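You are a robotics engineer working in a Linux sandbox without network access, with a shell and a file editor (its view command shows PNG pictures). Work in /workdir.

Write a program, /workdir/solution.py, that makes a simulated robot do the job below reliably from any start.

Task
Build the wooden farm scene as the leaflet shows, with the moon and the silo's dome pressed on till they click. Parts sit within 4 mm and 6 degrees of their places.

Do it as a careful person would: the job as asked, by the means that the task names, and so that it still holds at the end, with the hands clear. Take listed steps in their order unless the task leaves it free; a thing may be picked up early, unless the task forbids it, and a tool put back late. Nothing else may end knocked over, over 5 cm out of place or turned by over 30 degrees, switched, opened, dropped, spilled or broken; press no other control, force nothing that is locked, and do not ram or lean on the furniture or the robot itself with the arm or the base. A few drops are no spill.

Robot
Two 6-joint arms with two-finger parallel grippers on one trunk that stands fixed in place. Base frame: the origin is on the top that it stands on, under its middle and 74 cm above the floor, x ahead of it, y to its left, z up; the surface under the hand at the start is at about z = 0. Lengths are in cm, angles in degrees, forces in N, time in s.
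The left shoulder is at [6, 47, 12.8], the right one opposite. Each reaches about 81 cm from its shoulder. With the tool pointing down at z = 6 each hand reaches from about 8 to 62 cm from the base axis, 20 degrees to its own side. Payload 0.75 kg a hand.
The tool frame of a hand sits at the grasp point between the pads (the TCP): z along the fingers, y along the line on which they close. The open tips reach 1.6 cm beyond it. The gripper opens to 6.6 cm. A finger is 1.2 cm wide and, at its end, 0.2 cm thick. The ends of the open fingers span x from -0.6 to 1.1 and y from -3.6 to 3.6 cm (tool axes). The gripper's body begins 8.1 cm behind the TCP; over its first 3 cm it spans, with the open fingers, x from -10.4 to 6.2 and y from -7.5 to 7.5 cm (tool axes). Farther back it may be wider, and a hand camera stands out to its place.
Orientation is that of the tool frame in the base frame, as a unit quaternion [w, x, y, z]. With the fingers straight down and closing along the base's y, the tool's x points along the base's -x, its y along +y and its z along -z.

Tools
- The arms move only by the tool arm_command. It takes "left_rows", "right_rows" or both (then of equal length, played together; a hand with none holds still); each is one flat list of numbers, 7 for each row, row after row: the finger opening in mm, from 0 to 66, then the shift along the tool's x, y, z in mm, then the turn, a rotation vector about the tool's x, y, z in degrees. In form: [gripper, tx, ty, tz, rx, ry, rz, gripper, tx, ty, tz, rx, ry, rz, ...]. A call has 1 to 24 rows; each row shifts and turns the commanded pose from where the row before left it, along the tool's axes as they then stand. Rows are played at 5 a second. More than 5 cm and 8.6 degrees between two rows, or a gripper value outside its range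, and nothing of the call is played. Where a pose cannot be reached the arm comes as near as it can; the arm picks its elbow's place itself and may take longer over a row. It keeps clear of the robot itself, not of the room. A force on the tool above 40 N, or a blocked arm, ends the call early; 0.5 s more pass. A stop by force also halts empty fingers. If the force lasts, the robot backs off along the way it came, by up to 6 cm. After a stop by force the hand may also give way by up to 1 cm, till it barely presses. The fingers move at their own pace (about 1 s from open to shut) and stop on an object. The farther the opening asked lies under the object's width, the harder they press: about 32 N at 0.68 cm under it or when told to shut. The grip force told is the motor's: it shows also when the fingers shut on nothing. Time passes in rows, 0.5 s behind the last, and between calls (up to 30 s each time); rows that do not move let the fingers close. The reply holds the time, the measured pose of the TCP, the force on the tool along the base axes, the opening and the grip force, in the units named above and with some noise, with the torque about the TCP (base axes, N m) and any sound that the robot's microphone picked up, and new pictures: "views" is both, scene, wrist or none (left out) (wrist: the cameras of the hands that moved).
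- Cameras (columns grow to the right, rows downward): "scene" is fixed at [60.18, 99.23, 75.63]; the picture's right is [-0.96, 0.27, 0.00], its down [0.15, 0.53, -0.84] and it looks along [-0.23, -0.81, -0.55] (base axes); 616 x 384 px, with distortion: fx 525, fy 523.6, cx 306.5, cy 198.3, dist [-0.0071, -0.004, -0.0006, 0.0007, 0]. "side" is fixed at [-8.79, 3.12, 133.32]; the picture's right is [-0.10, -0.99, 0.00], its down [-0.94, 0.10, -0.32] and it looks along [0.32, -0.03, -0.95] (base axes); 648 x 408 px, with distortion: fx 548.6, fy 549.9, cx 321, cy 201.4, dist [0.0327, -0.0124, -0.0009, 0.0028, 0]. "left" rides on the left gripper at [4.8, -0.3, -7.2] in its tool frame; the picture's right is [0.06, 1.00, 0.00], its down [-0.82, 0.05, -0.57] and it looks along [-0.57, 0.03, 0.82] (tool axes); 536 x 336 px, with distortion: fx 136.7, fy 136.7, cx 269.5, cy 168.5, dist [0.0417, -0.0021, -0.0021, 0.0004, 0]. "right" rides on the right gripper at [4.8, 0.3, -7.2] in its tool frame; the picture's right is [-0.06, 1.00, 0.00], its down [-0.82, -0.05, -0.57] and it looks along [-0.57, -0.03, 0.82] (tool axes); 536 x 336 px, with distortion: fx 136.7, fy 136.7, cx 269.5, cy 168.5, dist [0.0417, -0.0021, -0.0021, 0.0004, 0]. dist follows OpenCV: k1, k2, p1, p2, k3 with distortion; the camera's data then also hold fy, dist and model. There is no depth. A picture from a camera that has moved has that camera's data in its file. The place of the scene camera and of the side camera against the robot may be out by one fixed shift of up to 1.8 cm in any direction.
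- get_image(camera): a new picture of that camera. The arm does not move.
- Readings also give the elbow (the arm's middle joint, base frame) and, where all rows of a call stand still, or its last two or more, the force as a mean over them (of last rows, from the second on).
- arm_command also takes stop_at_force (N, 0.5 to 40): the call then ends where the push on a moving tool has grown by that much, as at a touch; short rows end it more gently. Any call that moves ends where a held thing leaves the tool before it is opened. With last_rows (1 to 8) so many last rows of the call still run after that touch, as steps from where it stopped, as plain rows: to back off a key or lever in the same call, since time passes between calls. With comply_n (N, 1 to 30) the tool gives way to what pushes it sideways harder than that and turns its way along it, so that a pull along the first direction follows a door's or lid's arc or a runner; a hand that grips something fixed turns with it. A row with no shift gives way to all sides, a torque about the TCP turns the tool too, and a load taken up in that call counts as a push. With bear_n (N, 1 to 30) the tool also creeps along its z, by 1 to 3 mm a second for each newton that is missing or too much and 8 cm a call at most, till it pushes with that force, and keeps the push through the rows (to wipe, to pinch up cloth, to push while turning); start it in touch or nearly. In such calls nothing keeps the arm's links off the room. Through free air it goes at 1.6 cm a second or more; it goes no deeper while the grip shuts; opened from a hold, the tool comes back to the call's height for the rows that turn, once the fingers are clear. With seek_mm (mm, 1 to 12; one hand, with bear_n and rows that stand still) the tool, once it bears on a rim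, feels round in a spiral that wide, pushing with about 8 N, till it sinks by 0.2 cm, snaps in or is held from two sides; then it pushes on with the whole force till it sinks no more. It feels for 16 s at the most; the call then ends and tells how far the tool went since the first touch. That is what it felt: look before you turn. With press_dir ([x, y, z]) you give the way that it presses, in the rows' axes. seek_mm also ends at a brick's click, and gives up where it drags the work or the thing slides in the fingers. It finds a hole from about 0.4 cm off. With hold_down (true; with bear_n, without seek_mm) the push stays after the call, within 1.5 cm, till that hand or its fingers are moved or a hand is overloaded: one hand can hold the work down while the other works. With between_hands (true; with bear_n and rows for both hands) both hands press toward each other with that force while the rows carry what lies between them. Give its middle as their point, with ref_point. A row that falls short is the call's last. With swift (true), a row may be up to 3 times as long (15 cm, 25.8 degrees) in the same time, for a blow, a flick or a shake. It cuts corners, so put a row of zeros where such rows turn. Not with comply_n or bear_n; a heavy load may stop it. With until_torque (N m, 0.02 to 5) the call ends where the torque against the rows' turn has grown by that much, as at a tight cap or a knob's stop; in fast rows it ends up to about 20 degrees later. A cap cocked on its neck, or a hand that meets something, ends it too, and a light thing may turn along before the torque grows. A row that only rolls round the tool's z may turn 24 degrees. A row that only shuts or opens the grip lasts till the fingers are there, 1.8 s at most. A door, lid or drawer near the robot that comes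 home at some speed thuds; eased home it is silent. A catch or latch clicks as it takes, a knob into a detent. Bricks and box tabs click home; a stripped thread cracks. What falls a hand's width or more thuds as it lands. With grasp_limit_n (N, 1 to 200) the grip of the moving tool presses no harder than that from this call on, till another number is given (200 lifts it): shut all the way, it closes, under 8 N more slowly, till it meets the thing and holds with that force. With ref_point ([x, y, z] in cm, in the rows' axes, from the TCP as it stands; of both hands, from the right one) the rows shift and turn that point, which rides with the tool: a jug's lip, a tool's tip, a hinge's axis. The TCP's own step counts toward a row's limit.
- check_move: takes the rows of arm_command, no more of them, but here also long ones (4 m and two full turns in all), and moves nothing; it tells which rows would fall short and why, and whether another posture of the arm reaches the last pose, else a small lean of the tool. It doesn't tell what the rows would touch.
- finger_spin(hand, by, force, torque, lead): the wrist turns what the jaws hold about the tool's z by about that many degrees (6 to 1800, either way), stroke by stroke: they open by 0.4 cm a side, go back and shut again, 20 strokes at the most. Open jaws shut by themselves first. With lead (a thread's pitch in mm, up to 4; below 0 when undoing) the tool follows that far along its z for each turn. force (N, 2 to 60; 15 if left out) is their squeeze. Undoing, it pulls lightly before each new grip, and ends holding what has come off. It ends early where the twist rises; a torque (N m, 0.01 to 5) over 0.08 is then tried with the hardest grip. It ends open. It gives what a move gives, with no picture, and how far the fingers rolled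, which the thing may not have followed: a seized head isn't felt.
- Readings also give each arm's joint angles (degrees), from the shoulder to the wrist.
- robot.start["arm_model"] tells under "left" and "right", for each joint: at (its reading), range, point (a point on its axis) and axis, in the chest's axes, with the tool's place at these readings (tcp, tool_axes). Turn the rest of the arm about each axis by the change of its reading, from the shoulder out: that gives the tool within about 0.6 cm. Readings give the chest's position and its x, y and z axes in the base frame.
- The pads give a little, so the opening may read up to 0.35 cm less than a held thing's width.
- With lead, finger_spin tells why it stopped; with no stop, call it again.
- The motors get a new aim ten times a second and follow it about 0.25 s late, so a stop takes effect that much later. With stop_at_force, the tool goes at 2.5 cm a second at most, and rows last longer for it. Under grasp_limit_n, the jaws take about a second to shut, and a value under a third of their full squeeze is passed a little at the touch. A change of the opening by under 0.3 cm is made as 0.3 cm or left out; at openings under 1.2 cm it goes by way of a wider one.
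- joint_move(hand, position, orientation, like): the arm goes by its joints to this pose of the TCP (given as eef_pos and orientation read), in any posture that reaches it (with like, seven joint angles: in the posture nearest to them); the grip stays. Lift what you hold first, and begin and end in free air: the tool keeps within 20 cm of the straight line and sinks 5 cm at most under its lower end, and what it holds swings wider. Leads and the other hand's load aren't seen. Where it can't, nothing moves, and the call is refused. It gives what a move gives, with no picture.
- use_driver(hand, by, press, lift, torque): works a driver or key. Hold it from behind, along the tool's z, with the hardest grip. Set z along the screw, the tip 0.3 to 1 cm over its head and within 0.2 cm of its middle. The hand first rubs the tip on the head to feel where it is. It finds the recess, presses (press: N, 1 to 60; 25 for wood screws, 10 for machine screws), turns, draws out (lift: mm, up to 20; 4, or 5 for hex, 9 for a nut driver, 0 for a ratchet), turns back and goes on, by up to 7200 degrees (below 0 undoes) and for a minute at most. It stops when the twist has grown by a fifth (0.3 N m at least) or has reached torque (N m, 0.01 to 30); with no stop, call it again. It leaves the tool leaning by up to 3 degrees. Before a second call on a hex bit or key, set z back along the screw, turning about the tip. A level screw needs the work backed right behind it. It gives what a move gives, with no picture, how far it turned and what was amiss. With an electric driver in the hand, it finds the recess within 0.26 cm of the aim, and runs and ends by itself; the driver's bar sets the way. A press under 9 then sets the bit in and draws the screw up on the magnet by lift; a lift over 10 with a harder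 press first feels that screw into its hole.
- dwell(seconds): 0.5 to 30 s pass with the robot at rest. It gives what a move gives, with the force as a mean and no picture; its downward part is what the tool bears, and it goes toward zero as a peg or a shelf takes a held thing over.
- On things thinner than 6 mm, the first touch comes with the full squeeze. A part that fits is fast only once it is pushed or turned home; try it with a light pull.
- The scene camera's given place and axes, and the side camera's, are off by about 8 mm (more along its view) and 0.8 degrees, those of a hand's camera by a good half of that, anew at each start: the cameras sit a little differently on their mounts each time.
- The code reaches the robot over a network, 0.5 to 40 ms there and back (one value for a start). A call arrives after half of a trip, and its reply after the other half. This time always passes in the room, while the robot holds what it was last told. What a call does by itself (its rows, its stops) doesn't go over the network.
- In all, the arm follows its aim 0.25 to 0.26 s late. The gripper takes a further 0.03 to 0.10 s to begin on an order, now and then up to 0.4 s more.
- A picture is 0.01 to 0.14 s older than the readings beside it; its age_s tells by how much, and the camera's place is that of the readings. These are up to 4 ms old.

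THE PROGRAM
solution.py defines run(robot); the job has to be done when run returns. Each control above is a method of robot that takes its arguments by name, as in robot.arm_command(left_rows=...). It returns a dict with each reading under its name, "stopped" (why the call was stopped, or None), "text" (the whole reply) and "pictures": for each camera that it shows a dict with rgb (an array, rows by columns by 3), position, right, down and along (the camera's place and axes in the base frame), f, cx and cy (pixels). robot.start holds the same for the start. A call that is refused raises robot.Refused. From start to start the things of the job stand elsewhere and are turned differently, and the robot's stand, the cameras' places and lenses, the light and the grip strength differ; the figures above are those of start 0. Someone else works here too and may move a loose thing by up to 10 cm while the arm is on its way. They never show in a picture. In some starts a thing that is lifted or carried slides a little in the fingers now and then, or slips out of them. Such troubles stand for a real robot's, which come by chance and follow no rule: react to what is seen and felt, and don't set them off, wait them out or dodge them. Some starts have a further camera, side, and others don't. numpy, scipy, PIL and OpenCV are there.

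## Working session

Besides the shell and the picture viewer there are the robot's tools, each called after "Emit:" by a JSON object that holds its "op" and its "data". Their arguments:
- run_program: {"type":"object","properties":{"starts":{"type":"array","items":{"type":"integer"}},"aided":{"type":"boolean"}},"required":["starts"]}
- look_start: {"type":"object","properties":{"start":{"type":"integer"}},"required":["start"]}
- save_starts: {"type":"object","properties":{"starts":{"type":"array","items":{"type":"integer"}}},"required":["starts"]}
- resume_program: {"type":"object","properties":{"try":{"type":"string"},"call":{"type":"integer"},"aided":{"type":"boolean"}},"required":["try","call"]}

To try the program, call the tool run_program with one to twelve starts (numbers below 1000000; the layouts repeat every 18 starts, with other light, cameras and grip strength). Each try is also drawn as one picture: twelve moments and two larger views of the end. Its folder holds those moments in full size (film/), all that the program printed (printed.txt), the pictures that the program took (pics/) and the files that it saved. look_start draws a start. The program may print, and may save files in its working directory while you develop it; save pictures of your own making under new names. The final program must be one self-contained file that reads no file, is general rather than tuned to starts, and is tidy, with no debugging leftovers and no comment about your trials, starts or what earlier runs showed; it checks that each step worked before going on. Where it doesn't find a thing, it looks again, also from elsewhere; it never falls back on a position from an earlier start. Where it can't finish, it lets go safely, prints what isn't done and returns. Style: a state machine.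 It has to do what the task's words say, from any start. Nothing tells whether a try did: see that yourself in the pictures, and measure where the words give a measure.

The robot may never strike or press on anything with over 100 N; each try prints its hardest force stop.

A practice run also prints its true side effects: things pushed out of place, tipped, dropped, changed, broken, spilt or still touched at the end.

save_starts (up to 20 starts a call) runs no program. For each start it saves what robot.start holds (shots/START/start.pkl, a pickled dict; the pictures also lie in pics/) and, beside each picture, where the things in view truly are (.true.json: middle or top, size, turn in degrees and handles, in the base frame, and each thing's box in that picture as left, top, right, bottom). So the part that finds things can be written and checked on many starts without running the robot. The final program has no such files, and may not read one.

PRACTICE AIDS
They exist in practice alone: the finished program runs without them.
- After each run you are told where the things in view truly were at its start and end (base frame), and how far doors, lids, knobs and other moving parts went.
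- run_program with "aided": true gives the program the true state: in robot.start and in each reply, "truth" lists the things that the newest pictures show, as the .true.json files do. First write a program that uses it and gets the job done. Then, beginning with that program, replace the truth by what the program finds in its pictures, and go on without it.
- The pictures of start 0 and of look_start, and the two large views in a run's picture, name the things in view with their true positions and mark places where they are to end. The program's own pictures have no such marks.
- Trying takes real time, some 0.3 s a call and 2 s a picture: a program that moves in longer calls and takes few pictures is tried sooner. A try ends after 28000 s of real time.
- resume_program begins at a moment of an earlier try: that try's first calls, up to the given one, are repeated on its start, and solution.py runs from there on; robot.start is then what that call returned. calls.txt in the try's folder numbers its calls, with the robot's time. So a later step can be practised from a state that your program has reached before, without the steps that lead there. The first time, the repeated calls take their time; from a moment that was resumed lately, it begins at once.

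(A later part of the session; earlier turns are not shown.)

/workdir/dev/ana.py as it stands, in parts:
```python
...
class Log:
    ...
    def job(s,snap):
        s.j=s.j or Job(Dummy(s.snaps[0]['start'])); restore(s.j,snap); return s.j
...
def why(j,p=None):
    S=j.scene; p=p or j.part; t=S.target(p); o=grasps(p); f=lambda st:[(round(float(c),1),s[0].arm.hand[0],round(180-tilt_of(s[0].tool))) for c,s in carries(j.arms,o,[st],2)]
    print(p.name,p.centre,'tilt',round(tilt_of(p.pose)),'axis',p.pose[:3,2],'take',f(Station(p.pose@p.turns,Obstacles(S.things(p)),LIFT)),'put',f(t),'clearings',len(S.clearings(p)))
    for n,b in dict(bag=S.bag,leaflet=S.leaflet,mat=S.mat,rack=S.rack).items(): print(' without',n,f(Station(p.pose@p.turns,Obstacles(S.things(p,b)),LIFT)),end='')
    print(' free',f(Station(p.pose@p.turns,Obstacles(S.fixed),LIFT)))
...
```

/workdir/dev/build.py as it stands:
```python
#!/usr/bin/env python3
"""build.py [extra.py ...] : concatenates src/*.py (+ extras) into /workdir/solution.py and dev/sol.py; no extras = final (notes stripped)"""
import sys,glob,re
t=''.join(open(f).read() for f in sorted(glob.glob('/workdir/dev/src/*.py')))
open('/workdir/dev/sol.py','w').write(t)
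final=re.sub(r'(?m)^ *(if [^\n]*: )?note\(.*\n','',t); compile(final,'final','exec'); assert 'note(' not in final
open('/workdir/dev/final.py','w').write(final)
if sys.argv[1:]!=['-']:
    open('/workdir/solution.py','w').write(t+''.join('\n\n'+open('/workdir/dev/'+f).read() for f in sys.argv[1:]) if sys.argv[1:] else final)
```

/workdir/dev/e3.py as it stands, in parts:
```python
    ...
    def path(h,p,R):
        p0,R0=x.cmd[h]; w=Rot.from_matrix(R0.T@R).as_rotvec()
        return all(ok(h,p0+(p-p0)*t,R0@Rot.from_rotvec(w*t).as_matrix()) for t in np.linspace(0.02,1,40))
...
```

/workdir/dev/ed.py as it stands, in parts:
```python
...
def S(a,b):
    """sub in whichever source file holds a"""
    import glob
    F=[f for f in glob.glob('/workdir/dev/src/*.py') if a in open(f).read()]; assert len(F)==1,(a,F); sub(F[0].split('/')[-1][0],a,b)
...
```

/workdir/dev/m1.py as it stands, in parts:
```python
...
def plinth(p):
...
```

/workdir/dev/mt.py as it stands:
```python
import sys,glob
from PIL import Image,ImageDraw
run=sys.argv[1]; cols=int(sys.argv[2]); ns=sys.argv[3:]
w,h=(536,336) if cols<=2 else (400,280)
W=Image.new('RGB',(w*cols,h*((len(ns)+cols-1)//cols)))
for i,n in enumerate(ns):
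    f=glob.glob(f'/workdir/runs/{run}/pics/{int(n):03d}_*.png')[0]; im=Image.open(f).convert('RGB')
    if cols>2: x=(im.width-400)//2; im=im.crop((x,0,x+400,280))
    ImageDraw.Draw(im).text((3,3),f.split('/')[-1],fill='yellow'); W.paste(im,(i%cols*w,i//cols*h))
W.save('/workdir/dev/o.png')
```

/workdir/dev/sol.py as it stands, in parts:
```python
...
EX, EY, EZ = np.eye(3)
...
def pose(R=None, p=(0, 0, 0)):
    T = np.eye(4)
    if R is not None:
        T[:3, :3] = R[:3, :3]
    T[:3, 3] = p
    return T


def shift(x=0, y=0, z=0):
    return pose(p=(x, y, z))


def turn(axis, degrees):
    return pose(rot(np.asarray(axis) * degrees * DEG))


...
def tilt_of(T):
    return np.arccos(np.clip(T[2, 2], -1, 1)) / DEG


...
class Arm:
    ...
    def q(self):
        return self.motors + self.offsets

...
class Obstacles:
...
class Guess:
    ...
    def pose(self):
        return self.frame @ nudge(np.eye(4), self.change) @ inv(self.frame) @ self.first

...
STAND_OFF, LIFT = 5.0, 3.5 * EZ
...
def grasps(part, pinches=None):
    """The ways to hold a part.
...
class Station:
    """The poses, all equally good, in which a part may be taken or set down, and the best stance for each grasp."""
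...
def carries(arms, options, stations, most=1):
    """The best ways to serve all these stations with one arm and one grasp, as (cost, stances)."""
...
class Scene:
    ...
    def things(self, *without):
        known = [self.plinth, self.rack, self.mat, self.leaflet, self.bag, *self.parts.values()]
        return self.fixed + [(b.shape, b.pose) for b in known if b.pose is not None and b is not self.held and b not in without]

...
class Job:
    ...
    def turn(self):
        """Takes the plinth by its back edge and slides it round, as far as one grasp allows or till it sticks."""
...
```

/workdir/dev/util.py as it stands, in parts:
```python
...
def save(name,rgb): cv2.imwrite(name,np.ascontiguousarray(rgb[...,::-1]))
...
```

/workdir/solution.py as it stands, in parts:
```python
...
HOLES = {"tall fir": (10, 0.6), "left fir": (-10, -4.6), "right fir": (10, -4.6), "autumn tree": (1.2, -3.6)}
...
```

Emit:
{"op": "run_program", "data": {"starts": [164,165,166,167,168,169,170,171,172,173,174,175]}}

```text
start 164: the program ran to its end; ended at 1917 s after 1470 calls; force stops 0; side effects: none; picture: runs/072_start164/film.png
truly, at the start (base frame, cm): farm plinth middle [35.0, 3.0, 2.5], turned -90.0 degrees; night sky panel middle [51.6, 30.0, 8.4], turned -90.0 degrees; wide hill middle [44.5, 30.0, 5.3], turned -90.0 degrees; dark green hill middle [38.0, 36.5, 3.7], turned -90.0 degrees; ploughed hill middle [38.0, 23.5, 3.4], turned -90.0 degrees; picket fence middle [31.5, 36.0, 2.6], turned -90.0 degrees; picket fence middle [31.5, 25.0, 2.6], turned -90.0 degrees; wooden cow middle [25.0, 30.4, 3.0], turned -90.0 degrees; tall fir middle [48.5, -13.2, 5.0], turned -15.0 degrees; short fir middle [46.4, -24.4, 4.0], turned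 150.0 degrees; short fir middle [45.9, -28.9, 4.0], turned 116.0 degrees; autumn tree middle [40.7, -30.9, 3.3], turned -13.0 degrees; wooden barn middle [36.3, -18.7, 2.8], turned 75.0 degrees; barn roof middle [16.2, -18.3, 1.5], turned -118.0 degrees; wooden house middle [40.0, -36.7, 3.0], turned 1.0 degrees; house roof middle [33.0, -25.5, 2.1], turned -90.0 degrees
truly, at the end (base frame, cm): farm plinth middle [34.8, 2.9, 2.5], turned -90.0 degrees; night sky panel middle [42.2, 2.9, 9.7], turned -90.0 degrees; wide hill middle [40.1, 2.9, 6.6], turned -90.0 degrees; dark green hill middle [37.9, 8.4, 5.0], turned -90.0 degrees; ploughed hill middle [38.0, -2.5, 4.7], turned -89.0 degrees; picket fence middle [27.1, 10.4, 3.9], turned 91.0 degrees; picket fence middle [27.2, -4.6, 3.9], turned -89.0 degrees; wooden cow middle [27.6, 3.2, 4.3], turned -89.0 degrees; tall fir middle [35.4, -7.1, 6.3], turned -7.0 degrees; short fir middle [30.1, 12.9, 5.3], turned -136.0 degrees; short fir middle [30.2, -7.1, 5.3], turned 171.0 degrees; autumn tree middle [31.2, 1.7, 4.5], turned -143.0 degrees; wooden barn middle [33.9, 9.1, 5.4], turned -90.0 degrees; barn roof middle [33.9, 9.2, 8.3], turned 90.0 degrees; wooden house middle [33.4, -2.3, 5.6], turned -90.0 degrees; house roof middle [33.3, -2.3, 8.7], turned 89.0 degrees

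start 165: the program ran to its end; ended at 1933 s after 1464 calls; force stops 0; side effects: none; picture: runs/072_start165/film.png
truly, at the start (base frame, cm): farm plinth middle [35.0, 3.0, 2.5], turned -90.0 degrees; night sky panel middle [51.6, 30.0, 8.4], turned -90.0 degrees; wide hill middle [44.5, 30.0, 5.3], turned -90.0 degrees; dark green hill middle [38.0, 36.5, 3.7], turned -90.0 degrees; ploughed hill middle [38.0, 23.5, 3.4], turned -90.0 degrees; picket fence middle [31.5, 36.0, 2.6], turned -90.0 degrees; picket fence middle [31.5, 25.0, 2.6], turned -90.0 degrees; wooden cow middle [25.0, 30.4, 3.0], turned -90.0 degrees; tall fir middle [50.5, -13.1, 5.0], turned 31.0 degrees; short fir middle [54.3, -36.2, 4.0], turned 101.0 degrees; short fir middle [46.6, -34.1, 4.0], turned 43.0 degrees; autumn tree middle [34.7, -31.0, 3.3], turned -156.0 degrees; wooden barn middle [41.1, -13.7, 2.8], turned 12.0 degrees; barn roof middle [31.6, -13.5, 2.1], turned -15.0 degrees; wooden house middle [53.6, -22.7, 3.0], turned 105.0 degrees; house roof middle [32.3, -36.8, 2.1], turned 81.0 degrees
truly, at the end (base frame, cm): farm plinth middle [35.0, 3.0, 2.5], turned -90.0 degrees; night sky panel middle [42.5, 3.0, 9.7], turned -90.0 degrees; wide hill middle [40.3, 3.0, 6.6], turned -90.0 degrees; dark green hill middle [38.2, 8.5, 5.0], turned -90.0 degrees; ploughed hill middle [38.2, -2.5, 4.7], turned -90.0 degrees; picket fence middle [27.4, 10.5, 3.9], turned -90.0 degrees; picket fence middle [27.4, -4.6, 3.9], turned -90.0 degrees; wooden cow middle [27.8, 3.3, 4.3], turned -90.0 degrees; tall fir middle [35.6, -7.0, 6.3], turned 44.0 degrees; short fir middle [30.4, 12.9, 5.3], turned -164.0 degrees; short fir middle [30.5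, -7.0, 5.3], turned 91.0 degrees; autumn tree middle [31.4, 1.8, 4.5], turned -175.0 degrees; wooden barn middle [34.2, 9.2, 5.4], turned -90.0 degrees; barn roof middle [34.2, 9.2, 8.3], turned -91.0 degrees; wooden house middle [33.6, -2.2, 5.6], turned -90.0 degrees; house roof middle [33.6, -2.2, 8.7], turned -94.0 degrees

start 166: the program ran to its end; ended at 1859 s after 1382 calls; force stops 0; side effects: none; picture: runs/072_start166/film.png
truly, at the start (base frame, cm): farm plinth middle [30.0, -2.0, 2.5], turned -90.0 degrees; night sky panel middle [46.6, 25.0, 8.4], turned -90.0 degrees; wide hill middle [39.5, 25.0, 5.3], turned -90.0 degrees; dark green hill middle [33.0, 31.5, 3.7], turned -90.0 degrees; ploughed hill middle [33.0, 18.5, 3.4], turned -90.0 degrees; picket fence middle [26.5, 31.0, 2.6], turned -90.0 degrees; picket fence middle [26.5, 20.0, 2.6], turned -90.0 degrees; wooden cow middle [20.0, 25.4, 3.0], turned -90.0 degrees; tall fir middle [46.3, 0.8, 5.0], turned 27.0 degrees; short fir middle [32.3, -43.0, 3.4], turned 9.0 degrees; short fir middle [51.0, -31.5, 3.4], turned -61.0 degrees; autumn tree middle [43.9, -39.1, 3.3], turned 171.0 degrees; wooden barn middle [38.4, -20.2, 2.8], turned -132.0 degrees; barn roof middle [28.0, -22.0, 2.1], turned -90.0 degrees; wooden house middle [40.6, -27.4, 3.0], turned -70.0 degrees; house roof middle [24.8, -35.5, 2.1], turned -18.0 degrees
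truly, at the end (base frame, cm): farm plinth middle [30.0, -2.0, 2.5], turned -90.0 degrees; night sky panel middle [37.5, -2.0, 9.7], turned -90.0 degrees; wide hill middle [35.3, -2.0, 6.6], turned -90.0 degrees; dark green hill middle [33.2, 3.5, 5.0], turned -90.0 degrees; ploughed hill middle [33.2, -7.5, 4.7], turned -90.0 degrees; picket fence middle [22.4, 5.5, 3.9], turned -90.0 degrees; picket fence middle [22.4, -9.5, 3.9], turned -90.0 degrees; wooden cow middle [22.8, -1.6, 4.3], turned -90.0 degrees; tall fir middle [30.6, -12.0, 6.3], turned -41.0 degrees; short fir middle [25.4, -12.0, 5.3], turned 60.0 degrees; short fir middle [25.4, 8.0, 5.3], turned -47.0 degrees; autumn tree middle [26.4, -3.2, 4.5], turned 95.0 degrees; wooden barn middle [29.2, 4.3, 5.4], turned -90.0 degrees; barn roof middle [29.3, 4.3, 8.3], turned -90.0 degrees; wooden house middle [28.6, -7.2, 5.6], turned -90.0 degrees; house roof middle [28.6, -7.1, 8.7], turned 89.0 degrees

start 167: the program ran to its end; ended at 2022 s after 1539 calls; force stops 0; side effects: none; picture: runs/072_start167/film.png
truly, at the start (base frame, cm): farm plinth middle [34.7, 1.5, 2.5], turned -89.0 degrees; night sky panel middle [51.0, 28.8, 8.4], turned -89.0 degrees; wide hill middle [43.8, 28.7, 5.3], turned -89.0 degrees; dark green hill middle [37.2, 35.1, 3.7], turned -89.0 degrees; ploughed hill middle [37.4, 22.1, 3.4], turned -89.0 degrees; picket fence middle [30.7, 34.5, 2.6], turned -89.0 degrees; picket fence middle [30.9, 23.5, 2.6], turned -89.0 degrees; wooden cow middle [24.3, 28.7, 3.0], turned -89.0 degrees; tall fir middle [42.7, -17.2, 5.0], turned -56.0 degrees; short fir middle [41.4, -36.0, 4.0], turned 4.0 degrees; short fir middle [56.8, -39.2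, 1.2], turned 144.0 degrees; autumn tree middle [48.1, -34.1, 3.3], turned -17.0 degrees; wooden barn middle [51.2, -12.3, 2.8], turned 100.0 degrees; barn roof middle [26.7, -23.2, 2.1], turned -170.0 degrees; wooden house middle [38.7, -24.9, 3.0], turned -18.0 degrees; house roof middle [32.3, -37.4, 2.1], turned -163.0 degrees
truly, at the end (base frame, cm): farm plinth middle [34.7, 1.5, 2.5], turned -89.0 degrees; night sky panel middle [42.2, 1.7, 9.7], turned -89.0 degrees; wide hill middle [40.0, 1.6, 6.6], turned -89.0 degrees; dark green hill middle [37.8, 7.1, 5.0], turned -90.0 degrees; ploughed hill middle [38.0, -3.9, 4.7], turned -89.0 degrees; picket fence middle [27.0, 8.9, 3.9], turned -89.0 degrees; picket fence middle [27.2, -6.1, 3.9], turned -89.0 degrees; wooden cow middle [27.5, 1.8, 4.3], turned -89.0 degrees; tall fir middle [35.5, -8.4, 6.3], turned -33.0 degrees; short fir middle [30.0, 11.5, 5.3], turned 120.0 degrees; short fir middle [30.2, -8.5, 5.3], turned 34.0 degrees; autumn tree middle [31.1, 0.3, 4.5], turned -94.0 degrees; wooden barn middle [33.9, 7.7, 5.4], turned -90.0 degrees; barn roof middle [33.9, 7.7, 8.3], turned -90.0 degrees; wooden house middle [33.4, -3.7, 5.6], turned -89.0 degrees; house roof middle [33.4, -3.6, 8.7], turned -89.0 degrees

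start 168: the program ran to its end; ended at 1904 s after 1443 calls; force stops 0; side effects: none; picture: runs/072_start168/film.png
truly, at the start (base frame, cm): farm plinth middle [35.0, 3.0, 2.5], turned -90.0 degrees; night sky panel middle [51.6, 30.0, 8.4], turned -90.0 degrees; wide hill middle [44.5, 30.0, 5.3], turned -90.0 degrees; dark green hill middle [38.0, 36.5, 3.7], turned -90.0 degrees; ploughed hill middle [38.0, 23.5, 3.4], turned -90.0 degrees; picket fence middle [31.5, 36.0, 2.6], turned -90.0 degrees; picket fence middle [31.5, 25.0, 2.6], turned -90.0 degrees; wooden cow middle [25.0, 30.4, 3.0], turned -90.0 degrees; tall fir middle [50.3, 1.6, 5.0], turned 171.0 degrees; short fir middle [41.0, -23.4, 4.0], turned 7.0 degrees; short fir middle [44.8, -25.8, 4.0], turned -174.0 degrees; autumn tree middle [52.9, -19.6, 3.3], turned 112.0 degrees; wooden barn middle [50.0, 8.5, 2.8], turned -140.0 degrees; barn roof middle [23.7, -16.1, 2.1], turned -112.0 degrees; wooden house middle [38.1, -34.8, 3.0], turned -79.0 degrees; house roof middle [32.4, -21.6, 2.1], turned 71.0 degrees
truly, at the end (base frame, cm): farm plinth middle [34.9, 2.9, 2.5], turned -90.0 degrees; night sky panel middle [42.4, 2.9, 9.7], turned -90.0 degrees; wide hill middle [40.2, 2.9, 6.6], turned -90.0 degrees; dark green hill middle [38.2, 8.5, 5.0], turned -90.0 degrees; ploughed hill middle [38.1, -2.5, 4.7], turned -90.0 degrees; picket fence middle [27.3, 10.5, 3.9], turned -90.0 degrees; picket fence middle [27.3, -4.6, 3.9], turned -90.0 degrees; wooden cow middle [27.7, 3.3, 4.3], turned -90.0 degrees; tall fir middle [35.5, -7.0, 6.3], turned 99.0 degrees; short fir middle [30.3, -7.1, 5.3], turned 55.0 degrees; short fir middle [30.4,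 13.0, 5.3], turned 107.0 degrees; autumn tree middle [31.3, 1.8, 4.5], turned 73.0 degrees; wooden barn middle [34.2, 9.1, 5.4], turned -90.0 degrees; barn roof middle [34.2, 9.1, 8.3], turned -90.0 degrees; wooden house middle [33.5, -2.2, 5.6], turned -91.0 degrees; house roof middle [33.5, -2.2, 8.7], turned 89.0 degrees

start 169: the program ran to its end; ended at 2053 s after 1572 calls; force stops 0; side effects: none; picture: runs/072_start169/film.png
truly, at the start (base frame, cm): farm plinth middle [29.0, 2.7, 2.5], turned 1.0 degrees; night sky panel middle [46.6, 25.0, 8.4], turned -90.0 degrees; wide hill middle [39.5, 25.0, 5.3], turned -90.0 degrees; dark green hill middle [33.0, 31.5, 3.7], turned -90.0 degrees; ploughed hill middle [33.0, 18.5, 3.4], turned -90.0 degrees; picket fence middle [26.5, 31.0, 2.6], turned -90.0 degrees; picket fence middle [26.5, 20.0, 2.6], turned -90.0 degrees; wooden cow middle [20.0, 25.4, 3.0], turned -90.0 degrees; tall fir middle [49.4, -0.1, 5.0], turned 60.0 degrees; short fir middle [40.7, -32.8, 4.0], turned -81.0 degrees; short fir middle [49.5, -28.4, 4.0], turned 49.0 degrees; autumn tree middle [46.0, -38.8, 3.3], turned -19.0 degrees; wooden barn middle [47.8, -7.2, 2.8], turned 16.0 degrees; barn roof middle [9.6, -27.7, 1.5], turned 99.0 degrees; wooden house middle [32.5, -41.4, 3.0], turned -146.0 degrees; house roof middle [24.9, -28.0, 2.1], turned 2.0 degrees
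truly, at the end (base frame, cm): farm plinth middle [31.4, -2.8, 2.5], turned -88.0 degrees; night sky panel middle [38.9, -2.5, 9.7], turned -88.0 degrees; wide hill middle [36.8, -2.6, 6.6], turned -88.0 degrees; dark green hill middle [34.5, 2.8, 5.0], turned -88.0 degrees; ploughed hill middle [34.8, -8.1, 4.7], turned -88.0 degrees; picket fence middle [23.6, 4.5, 3.9], turned -89.0 degrees; picket fence middle [24.1, -10.5, 3.9], turned -89.0 degrees; wooden cow middle [24.2, -2.7, 4.3], turned -89.0 degrees; tall fir middle [32.3, -12.7, 6.3], turned 86.0 degrees; short fir middle [26.6, 7.1, 5.3], turned 108.0 degrees; short fir middle [27.1, -12.9, 5.3], turned 56.0 degrees; autumn tree middle [27.9, -4.0, 4.5], turned 30.0 degrees; wooden barn middle [30.5, 3.4, 5.4], turned -89.0 degrees; barn roof middle [30.5, 3.4, 8.3], turned -90.0 degrees; wooden house middle [30.2, -8.0, 5.6], turned -89.0 degrees; house roof middle [30.2, -8.0, 8.7], turned 90.0 degrees

start 170: the program ran to its end; ended at 1936 s after 1394 calls; force stops 0; side effects: none; picture: runs/072_start170/film.png
truly, at the start (base frame, cm): farm plinth middle [35.2, 3.5, 2.5], turned -90.0 degrees; night sky panel middle [52.0, 30.4, 8.4], turned -90.0 degrees; wide hill middle [44.9, 30.5, 5.3], turned -90.0 degrees; dark green hill middle [38.4, 37.0, 3.7], turned -90.0 degrees; ploughed hill middle [38.3, 24.0, 3.4], turned -90.0 degrees; picket fence middle [31.9, 36.5, 2.6], turned -90.0 degrees; picket fence middle [31.8, 25.5, 2.6], turned -90.0 degrees; wooden cow middle [25.4, 30.9, 3.0], turned -90.0 degrees; tall fir middle [49.6, -6.7, 5.0], turned 150.0 degrees; short fir middle [44.9, -19.1, 4.0], turned 75.0 degrees; short fir middle [47.8, -37.9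, 3.4], turned 116.0 degrees; autumn tree middle [37.9, -37.7, 2.7], turned 13.0 degrees; wooden barn middle [52.3, 10.9, 2.8], turned -18.0 degrees; barn roof middle [19.3, -17.7, 1.8], turned 144.0 degrees; wooden house middle [56.3, -32.0, 2.8], turned 21.0 degrees; house roof middle [30.6, -35.1, 2.1], turned -76.0 degrees
truly, at the end (base frame, cm): farm plinth middle [35.1, 3.5, 2.5], turned -90.0 degrees; night sky panel middle [42.5, 3.5, 9.7], turned -90.0 degrees; wide hill middle [40.4, 3.5, 6.6], turned -90.0 degrees; dark green hill middle [38.3, 9.0, 5.0], turned -90.0 degrees; ploughed hill middle [38.3, -2.0, 4.7], turned -90.0 degrees; picket fence middle [27.5, 11.0, 3.9], turned -90.0 degrees; picket fence middle [27.5, -4.0, 3.9], turned 90.0 degrees; wooden cow middle [27.9, 3.8, 4.3], turned -90.0 degrees; tall fir middle [35.6, -6.5, 6.3], turned 110.0 degrees; short fir middle [30.5, 13.5, 5.3], turned -3.0 degrees; short fir middle [30.5, -6.5, 5.3], turned 122.0 degrees; autumn tree middle [31.5, 2.3, 4.5], turned 2.0 degrees; wooden barn middle [34.3, 9.7, 5.4], turned -91.0 degrees; barn roof middle [34.4, 9.7, 8.3], turned 90.0 degrees; wooden house middle [33.7, -1.7, 5.6], turned -91.0 degrees; house roof middle [33.7, -1.7, 8.7], turned 89.0 degrees

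start 171: the program ran to its end; ended at 2055 s after 1620 calls; force stops 0; side effects: none; picture: runs/072_start171/film.png
truly, at the start (base frame, cm): farm plinth middle [40.9, -3.5, 2.5], turned -175.0 degrees; night sky panel middle [51.6, 25.0, 8.4], turned -90.0 degrees; wide hill middle [44.5, 25.0, 5.3], turned -90.0 degrees; dark green hill middle [38.0, 31.5, 3.7], turned -90.0 degrees; ploughed hill middle [38.0, 18.5, 3.4], turned -90.0 degrees; picket fence middle [31.5, 31.0, 2.6], turned -90.0 degrees; picket fence middle [31.5, 20.0, 2.6], turned -90.0 degrees; wooden cow middle [25.0, 25.4, 3.0], turned -90.0 degrees; tall fir middle [47.9, -19.8, 5.0], turned 77.0 degrees; short fir middle [51.3, -40.9, 4.0], turned -124.0 degrees; short fir middle [53.5, -30.8, 4.0], turned 140.0 degrees; autumn tree middle [40.5, -39.0, 3.3], turned 57.0 degrees; wooden barn middle [41.5, -22.0, 2.8], turned -90.0 degrees; barn roof middle [33.0, -22.0, 2.1], turned -90.0 degrees; wooden house middle [34.8, -27.9, 3.0], turned 4.0 degrees; house roof middle [19.7, -27.9, 1.8], turned 82.0 degrees
truly, at the end (base frame, cm): farm plinth middle [33.6, -1.5, 2.5], turned -93.0 degrees; night sky panel middle [41.1, -1.9, 9.7], turned -93.0 degrees; wide hill middle [38.9, -1.8, 6.6], turned -93.0 degrees; dark green hill middle [37.1, 3.8, 5.0], turned -93.0 degrees; ploughed hill middle [36.6, -7.1, 4.7], turned -93.0 degrees; picket fence middle [26.4, 6.4, 3.9], turned 88.0 degrees; picket fence middle [25.7, -8.6, 3.9], turned -93.0 degrees; wooden cow middle [26.5, -0.8, 4.3], turned -93.0 degrees; tall fir middle [33.7, -11.5, 6.3], turned 18.0 degrees; short fir middle [28.5, -11.2, 5.3], turned -79.0 degrees; short fir middle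 [29.5, 8.8, 5.3], turned 159.0 degrees; autumn tree middle [30.0, -2.5, 4.5], turned 160.0 degrees; wooden barn middle [33.2, 4.8, 5.4], turned -93.0 degrees; barn roof middle [33.2, 4.8, 8.3], turned -94.0 degrees; wooden house middle [32.0, -6.6, 5.6], turned -93.0 degrees; house roof middle [32.0, -6.6, 8.7], turned 88.0 degrees

start 172: the program ran to its end; ended at 1918 s after 1437 calls; force stops 0; side effects: none; picture: runs/072_start172/film.png
truly, at the start (base frame, cm): farm plinth middle [35.0, 3.0, 2.5], turned -90.0 degrees; night sky panel middle [51.6, 30.0, 8.4], turned -90.0 degrees; wide hill middle [44.5, 30.0, 5.3], turned -90.0 degrees; dark green hill middle [38.0, 36.5, 3.7], turned -90.0 degrees; ploughed hill middle [38.0, 23.5, 3.4], turned -90.0 degrees; picket fence middle [31.5, 36.0, 2.6], turned -90.0 degrees; picket fence middle [31.5, 25.0, 2.6], turned -90.0 degrees; wooden cow middle [25.0, 30.4, 3.0], turned -90.0 degrees; tall fir middle [50.0, -5.0, 5.0], turned 71.0 degrees; short fir middle [40.5, -33.4, 4.0], turned 156.0 degrees; short fir middle [62.7, -31.4, 1.2], turned 67.0 degrees; autumn tree middle [48.8, -34.1, 3.3], turned 120.0 degrees; wooden barn middle [52.5, 13.0, 2.8], turned 161.0 degrees; barn roof middle [33.0, -17.0, 2.1], turned -90.0 degrees; wooden house middle [34.0, -34.7, 3.0], turned 53.0 degrees; house roof middle [19.2, -22.8, 1.7], turned 90.0 degrees
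truly, at the end (base frame, cm): farm plinth middle [34.9, 3.0, 2.5], turned -90.0 degrees; night sky panel middle [42.4, 3.0, 9.7], turned -90.0 degrees; wide hill middle [40.3, 3.0, 6.6], turned -90.0 degrees; dark green hill middle [38.1, 8.5, 5.0], turned -90.0 degrees; ploughed hill middle [38.2, -2.5, 4.7], turned -90.0 degrees; picket fence middle [27.3, 10.5, 3.9], turned -90.0 degrees; picket fence middle [27.4, -4.5, 3.9], turned 90.0 degrees; wooden cow middle [27.8, 3.3, 4.3], turned -90.0 degrees; tall fir middle [35.6, -7.0, 6.3], turned 19.0 degrees; short fir middle [30.3, 13.0, 5.3], turned -157.0 degrees; short fir middle [30.4, -7.0, 5.3], turned 158.0 degrees; autumn tree middle [31.3, 1.8, 4.5], turned 110.0 degrees; wooden barn middle [34.1, 9.2, 5.4], turned -90.0 degrees; barn roof middle [34.1, 9.3, 8.3], turned -90.0 degrees; wooden house middle [33.6, -2.2, 5.6], turned -90.0 degrees; house roof middle [33.6, -2.1, 8.7], turned 90.0 degrees

start 173: the program ran to its end; ended at 1891 s after 1440 calls; force stops 0; side effects: none; picture: runs/072_start173/film.png
truly, at the start (base frame, cm): farm plinth middle [35.0, 3.0, 2.5], turned -90.0 degrees; night sky panel middle [51.6, 30.0, 8.4], turned -90.0 degrees; wide hill middle [44.5, 30.0, 5.3], turned -90.0 degrees; dark green hill middle [38.0, 36.5, 3.7], turned -90.0 degrees; ploughed hill middle [38.0, 23.5, 3.4], turned -90.0 degrees; picket fence middle [31.5, 36.0, 2.6], turned -90.0 degrees; picket fence middle [31.5, 25.0, 2.6], turned -90.0 degrees; wooden cow middle [25.0, 30.4, 3.0], turned -90.0 degrees; tall fir middle [51.7, 3.7, 5.0], turned -118.0 degrees; short fir middle [44.7, -22.8, 4.0], turned -164.0 degrees; short fir middle [47.1, -31.6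, 4.0], turned -123.0 degrees; autumn tree middle [53.4, -35.3, 3.3], turned -54.0 degrees; wooden barn middle [38.1, -18.6, 2.8], turned -47.0 degrees; barn roof middle [13.0, -25.7, 1.5], turned -66.0 degrees; wooden house middle [40.4, -28.0, 3.0], turned 29.0 degrees; house roof middle [33.0, -25.5, 2.1], turned -90.0 degrees
truly, at the end (base frame, cm): farm plinth middle [34.9, 3.0, 2.5], turned -90.0 degrees; night sky panel middle [42.3, 3.0, 9.7], turned -90.0 degrees; wide hill middle [40.2, 3.0, 6.6], turned -90.0 degrees; dark green hill middle [38.1, 8.5, 5.0], turned -90.0 degrees; ploughed hill middle [38.1, -2.5, 4.7], turned -91.0 degrees; picket fence middle [27.3, 10.5, 3.9], turned -89.0 degrees; picket fence middle [27.3, -4.5, 3.9], turned -90.0 degrees; wooden cow middle [27.7, 3.3, 4.3], turned -90.0 degrees; tall fir middle [35.5, -7.0, 6.3], turned 171.0 degrees; short fir middle [30.2, 13.0, 5.3], turned -122.0 degrees; short fir middle [30.3, -7.0, 5.3], turned -85.0 degrees; autumn tree middle [31.3, 1.8, 4.5], turned -119.0 degrees; wooden barn middle [34.1, 9.2, 5.4], turned -90.0 degrees; barn roof middle [34.1, 9.3, 8.3], turned 90.0 degrees; wooden house middle [33.5, -2.2, 5.6], turned -90.0 degrees; house roof middle [33.5, -2.2, 8.7], turned 90.0 degrees

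start 174: the program ran to its end; ended at 1929 s after 1492 calls; force stops 0; side effects: none; picture: runs/072_start174/film.png
truly, at the start (base frame, cm): farm plinth middle [35.0, -2.0, 2.5], turned -90.0 degrees; night sky panel middle [51.6, 25.0, 8.4], turned -90.0 degrees; wide hill middle [44.5, 25.0, 5.3], turned -90.0 degrees; dark green hill middle [38.0, 31.5, 3.7], turned -90.0 degrees; ploughed hill middle [38.0, 18.5, 3.4], turned -90.0 degrees; picket fence middle [31.5, 31.0, 2.6], turned -90.0 degrees; picket fence middle [31.5, 20.0, 2.6], turned -90.0 degrees; wooden cow middle [25.0, 25.4, 3.0], turned -90.0 degrees; tall fir middle [48.6, 0.7, 5.0], turned 174.0 degrees; short fir middle [55.9, -32.6, 3.4], turned -163.0 degrees; short fir middle [45.8, -29.5, 4.0], turned 87.0 degrees; autumn tree middle [41.8, -24.1, 3.3], turned -9.0 degrees; wooden barn middle [33.8, -22.4, 2.8], turned 162.0 degrees; barn roof middle [32.6, -30.2, 2.1], turned -3.0 degrees; wooden house middle [49.6, -40.8, 3.0], turned 114.0 degrees; house roof middle [18.3, -26.4, 1.8], turned 140.0 degrees
truly, at the end (base frame, cm): farm plinth middle [35.0, -2.0, 2.5], turned -90.0 degrees; night sky panel middle [42.4, -2.0, 9.7], turned -90.0 degrees; wide hill middle [40.3, -2.0, 6.6], turned -90.0 degrees; dark green hill middle [38.2, 3.5, 5.0], turned -90.0 degrees; ploughed hill middle [38.2, -7.5, 4.7], turned -90.0 degrees; picket fence middle [27.4, 5.5, 3.9], turned 90.0 degrees; picket fence middle [27.4, -9.5, 3.9], turned -90.0 degrees; wooden cow middle [27.8, -1.7, 4.3], turned -90.0 degrees; tall fir middle [35.6, -12.0, 6.3], turned 91.0 degrees; short fir middle [30.4, -12.0, 5.3], turned -114.0 degrees; short fir middle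 [30.4, 8.0, 5.3], turned -24.0 degrees; autumn tree middle [31.3, -3.2, 4.5], turned -35.0 degrees; wooden barn middle [34.2, 4.2, 5.4], turned -90.0 degrees; barn roof middle [34.2, 4.3, 8.3], turned 90.0 degrees; wooden house middle [33.6, -7.2, 5.6], turned -90.0 degrees; house roof middle [33.6, -7.2, 8.7], turned 90.0 degrees

start 175: the program ran to its end; ended at 1072 s after 757 calls; force stops 0; side effects: none; picture: runs/072_start175/film.png
truly, at the start (base frame, cm): farm plinth middle [35.0, 3.0, 2.5], turned -90.0 degrees; night sky panel middle [51.6, 30.0, 8.4], turned -90.0 degrees; wide hill middle [44.5, 30.0, 5.3], turned -90.0 degrees; dark green hill middle [38.0, 36.5, 3.7], turned -90.0 degrees; ploughed hill middle [38.0, 23.5, 3.4], turned -90.0 degrees; picket fence middle [31.5, 36.0, 2.6], turned -90.0 degrees; picket fence middle [31.5, 25.0, 2.6], turned -90.0 degrees; wooden cow middle [25.0, 30.4, 3.0], turned -90.0 degrees; tall fir middle [48.3, -15.6, 5.0], turned 35.0 degrees; short fir middle [36.0, -33.0, 4.0], turned -86.0 degrees; short fir middle [48.0, -29.5, 4.0], turned -5.0 degrees; autumn tree middle [40.9, -36.5, 3.3], turned 167.0 degrees; wooden barn middle [49.4, 9.4, 2.8], turned 143.0 degrees; barn roof middle [29.6, -35.1, 2.1], turned 174.0 degrees; wooden house middle [55.6, -32.6, 2.9], turned 133.0 degrees; house roof middle [32.4, -21.9, 2.1], turned -150.0 degrees
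truly, at the end (base frame, cm): farm plinth middle [34.8, 3.0, 2.5], turned -90.0 degrees; night sky panel middle [42.2, 2.9, 9.7], turned -90.0 degrees; wide hill middle [40.1, 3.0, 6.6], turned -90.0 degrees; dark green hill middle [38.0, 8.5, 5.0], turned -90.0 degrees; ploughed hill middle [37.9, -2.6, 4.7], turned -90.0 degrees; picket fence middle [31.5, 36.0, 2.6], turned -90.0 degrees; picket fence middle [31.5, 25.0, 2.6], turned -90.0 degrees; wooden cow middle [25.0, 30.4, 3.0], turned -90.0 degrees; tall fir middle [48.3, -15.6, 5.0], turned 35.0 degrees; short fir middle [36.0, -33.0, 4.0], turned -86.0 degrees; short fir middle [48.0, -29.5, 4.0], turned -5.0 degrees; autumn tree middle [40.9, -36.5, 3.3], turned 167.0 degrees; wooden barn middle [48.3, 0.1, 2.4], turned 85.0 degrees; barn roof middle [29.6, -35.1, 2.1], turned 174.0 degrees; wooden house middle [33.4, -2.2, 5.6], turned -90.0 degrees; house roof middle [32.4, -21.9, 2.1], turned -150.0 degrees
Stopped because no hand can bring the barn to its place. Not done: barn, house roof, dome, barn roof, tall fir, left fir, right fir, autumn tree, cow, left fence, right fence.
```

```bash
cd /workdir/dev; ls ../runs/072_start175/pics/*.png | xargs -n1 basename | sort -n | tail -48 | sed 's/.png//' | tr '\n' ' '
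python3 - <<'E'
import glob,os
from PIL import Image,ImageDraw
ds=[d for d in sorted(glob.glob('/workdir/runs/072*')) if '175' not in d]
W=Image.new('RGB',(4*240,3*225))
for i,d in enumerate(ds):
    fs=sorted(glob.glob(d+'/pics/*.png'),key=lambda f:int(os.path.basename(f).split('_')[0]))
    im=Image.open(fs[-2]).convert('RGB').crop((188,40,348,190)).resize((240,225),Image.LANCZOS)
    ImageDraw.Draw(im).text((3,3),d[-3:],fill='yellow'); W.paste(im,(i%4*240,i//4*225))
W.save('o.png')
E
```

```text
616_right 617_left 633_right 634_left 643_right 644_left 652_right 655_right 660_right 682_right 683_left 698_right 699_left 709_right 710_left 719_left 722_left 726_left 740_left 741_right 746_left 749_left 750_left 751_right 756_right 760_right 761_left 762_right 766_right 770_right 771_left 772_right 775_right 778_right 779_left 780_right 783_right 787_right 788_left 789_right 793_right 797_right 798_left 800_right 804_right 808_right 809_left 810_right 
```

View /workdir/dev/o.png

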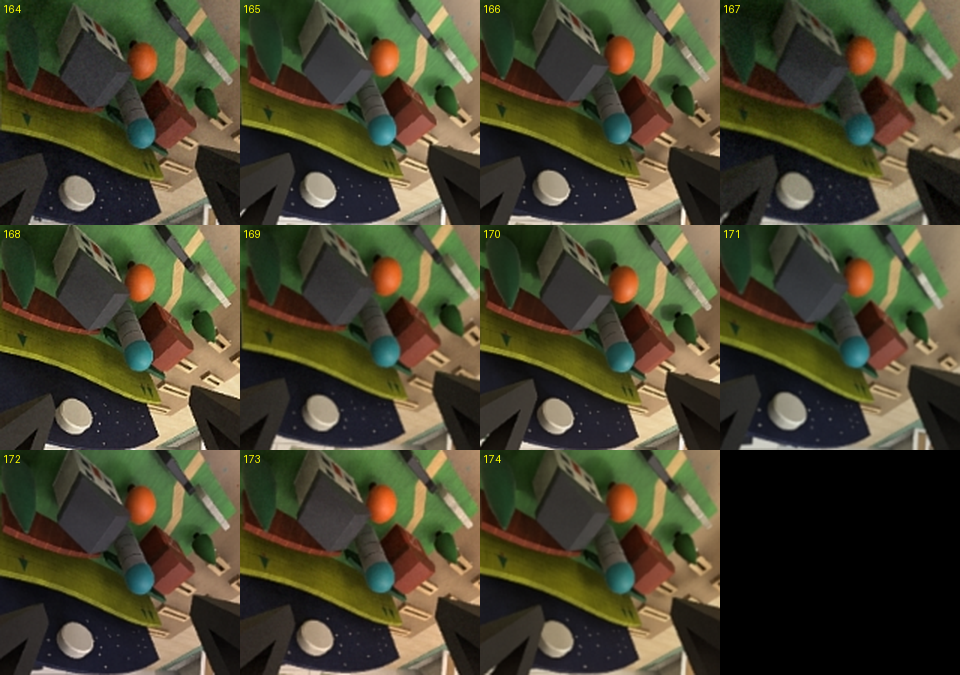

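```bash
cd /workdir/dev; python3 mt.py 072_start175 3 719 726 740 746 756 760; sed -n 660,690p ../runs/072_start175/calls.txt | awk '{printf "%s:%s:%s ",$1,$2,substr($4,1,1)}'; ls -d ../runs/*_start{13,31,49,67,85,103,121,139,157} 2>/dev/null
```

```text
660:906.2:a 661:907.3:a 662:908.2:a 663:913.9:a 664:914.8:a 665:916.3:a 666:916.3:g 667:919.3:a 668:921.2:a 669:921.2:g 670:923.7:a 671:925.4:a 672:926.3:a 673:926.3:g 674:927.3:a 675:928.3:a 676:929.3:a 677:930.0:a 678:930.9:a 679:932.5:a 680:933.4:a 681:934.5:a 682:935.3:a 683:936.0:a 684:937.0:a 685:940.0:a 686:940.0:g 687:940.0:g 688:943.0:a 689:944.9:a 690:946.7:a ../runs/029_start49
../runs/034_start67
../runs/040_start85
../runs/041_start103
../runs/051_start121
../runs/052_start139
../runs/068_start157
```

View /workdir/dev/o.png

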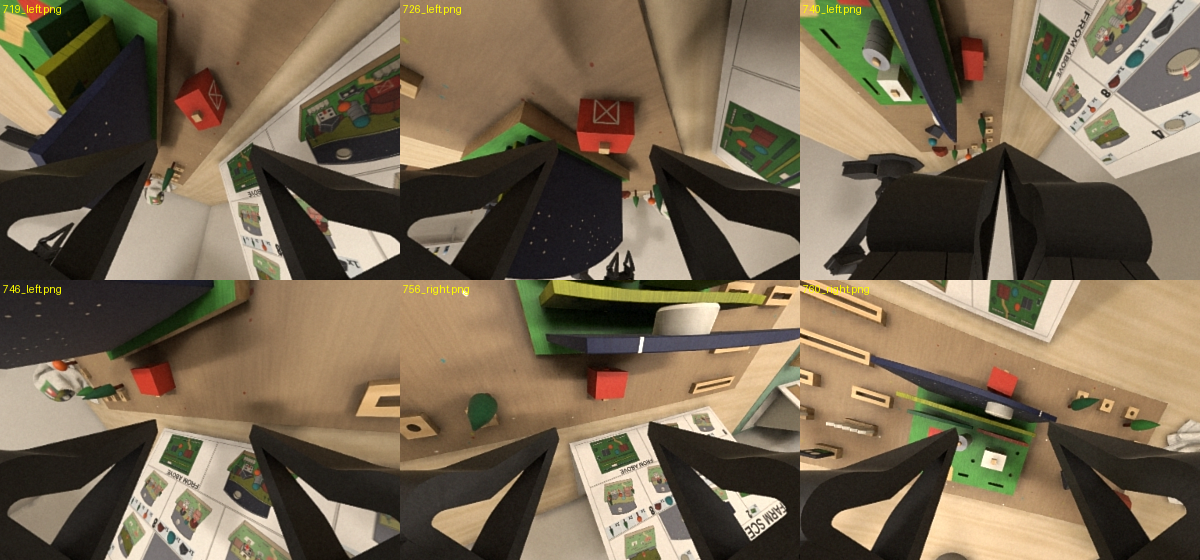

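```bash
cd /workdir/dev; cat > t175.py <<'E'
from ana import *
L=Log('041_start103')
sn=[s for s in L.snaps if s['state']=='PLAN' and s['part']=='barn'][-1]
j=L.job(sn); S=j.scene; p=j.part
print(S.plinth.pose[:3,3],p.centre,[q.name for q in j.due][:2])
for yaw in (85,-95):
  for t in (90,-90):
    p.pose=shift(*(S.plinth.pose[:2,3]+[13.5,-2.9]),2.4)@turn(EZ,yaw)@turn(EX,t)@shift(*-p.shape.centre)
    why(j)
    o=grasps(p); print(' without sky',[(round(float(c),1),s[0].arm.hand[0],round(180-tilt_of(s[0].tool))) for c,s in carries(j.arms,o,[Station(p.pose,Obstacles(S.things(p,S.parts['sky'],S.parts['moon'])),LIFT)],1)])
    break
E
python3 t175.py; grep -n "leaflet" src/*.py | head
```

```text
[34.87  2.5   3.24] [49.6   8.56  2.67] ['barn', 'house roof']
barn [48.37 -0.4   2.4 ] tilt 90 axis [ 1.   -0.09  0.  ] take [] put [(1.8, 'l', 36), (1.8, 'l', 36)] clearings 1080
 without bag [] without leaflet [] without mat [] without rack [] free [(1.6, 'l', 54), (1.7, 'l', 54)]
 without sky []
barn [48.37 -0.4   2.4 ] tilt 90 axis [-1.    0.09  0.  ] take [] put [(1.8, 'l', 36), (1.8, 'l', 36)] clearings 1080
 without bag [] without leaflet [] without mat [] without rack [] free [(0.9, 'l', 54), (0.9, 'r', 54)]
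 without sky []
src/b_kit.py:70:    """The mat, and the room to leave for the leaflet, the walls and the kit's bag, in the rack's axes."""
src/b_kit.py:72:    leaflet = Shape().loft([[(x, 13, 0), (x, 30, 0), (x, 28.6, 27)] for x in (1, 53)], "white")
src/b_kit.py:73:    leaflet.box(10, 120, 0, 80, "white", (97, -20)).box(150, 10, 0, 80, "white", (25, 38))
src/b_kit.py:74:    leaflet.box(30, 70, 0, 7, "white", (-50, 0)).box(30, 24, 0, 30, "white", (-60, 22))
src/b_kit.py:76:    return mat.done(5), leaflet.done(20), bag.done(20)
src/b_kit.py:203:    """The parts in the order of the leaflet."""
src/g_scene.py:15:        self.rack, self.mat, self.leaflet, self.bag = (Body(shape) for shape in (rack_shape(), *table_things()))
src/g_scene.py:21:        known = [self.plinth, self.rack, self.mat, self.leaflet, self.bag, *self.parts.values()]
src/h_job.py:99:        for body in (scene.rack, scene.mat, scene.leaflet, scene.bag):
src/h_job.py:172:        """The leaflet's next part; but first the plinth has to face the robot, and nothing may be left behind it."""
```

```bash
cd /workdir/dev; grep -n "def clearings" -A22 src/g_scene.py; for r in 040 041 050 051; do ./b $r; done | awk '{n=split($1,a,"start"); s=""; for(i=2;i<=NF;i++){ if($i ~ /^sky:/) break; if($i ~ /aside/) s=s" "$i}; print a[2]%18, s}' | sort -n | uniq -c | awk '{$1=$1};1' | tr '\n' ';'
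```

```text
85:    def clearings(self, part):
86-        """Poses in which a part would rest free on level ground, not behind the plinth; the last spot suits the left arm."""
87-        points = self.ground(part, pitch=3)
88-        room = distance(points + EZ, self.things(part, self.mat)[1:]) - part.shape.radius
89-        mat = self.mat.shape.solids[0]
90-        rim = np.abs((np.abs(apply(inv(self.mat.pose), points) - mat.centre) - (mat.high - mat.centre))[:, :2].max(1))
91-        merit = np.minimum(room, 5) - norm(points - (28, -24, 0)) / 12
92-        x, y, z = apply(inv(self.plinth.pose), points).T
93-        swept = np.minimum(np.hypot(x, y), norm(points - BUILDING_SITE)) < self.plinth.shape.radius + part.shape.radius + 2
94-        barred = swept if abs(self.askew) > SQUARE else (z > -1) | ((y > 8) & (np.abs(x) < 22))
95-        merit[(room < 1.5) | (rim < part.shape.radius) | barred] = -np.inf
96-        spots = []
97-        while len(spots) < 5 and np.isfinite(merit.max()):
98-            spots.append(points[merit.argmax()])
99-            merit[(norm(points - spots[-1]) < 7) | ((len(spots) == 4) & (points[:, 1] < -8))] = -np.inf
100-        stable = rests(part)[1:2] if part.name in HOLES else rests(part)[:None if tilt_of(part.pose) > 45 else 1]
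101-        return [shift(*spot) @ turn(EZ, yaw) @ rest for rest in stable for spot in spots for yaw in range(0, 360, 15)]
102-
103-    @property
104-    def askew(self):
105-        """By how many degrees the plinth has to turn to face the same way as the boards."""
106-        return wrap(yaw_of(self.rack.pose) - yaw_of(self.plinth.pose))
107-
3 0 bar:aside;3 1;2 2;2 3;2 4;2 5 bar:aside;2 6 bar:aside;2 7;2 8;3 9;3 10;3 11;3 12 tfr:aside;3 13;3 14 bar:aside;3 15;3 16 bar:aside;4 17;
```

```bash
cd /workdir/dev; python3 - <<'E'
from ed import *
S('''        """Whether the sky, once it stands, would make this part hard to take."""''','''        """Whether the sky, once it stands, would make this part hard to take, as it does any block right behind it."""''')
S('''            return False
        target = self.target(part)
''','''            return False
        if part.name not in HOLES and abs(x) < 12:
            return True
        target = self.target(part)
''')
E
python3 build.py; cp ../solution.py final_073.py; rm -rf src_073; cp -r src src_073; diff final_072.py final_073.py; cd ..; awk 'length>140' solution.py; python3 -c "import solution"
```

```text
1669c1669
<         """Whether the sky, once it stands, would make this part hard to take."""
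---
>         """Whether the sky, once it stands, would make this part hard to take, as it does any block right behind it."""
1672a1673,1674
>         if part.name not in HOLES and abs(x) < 12:
>             return True
```

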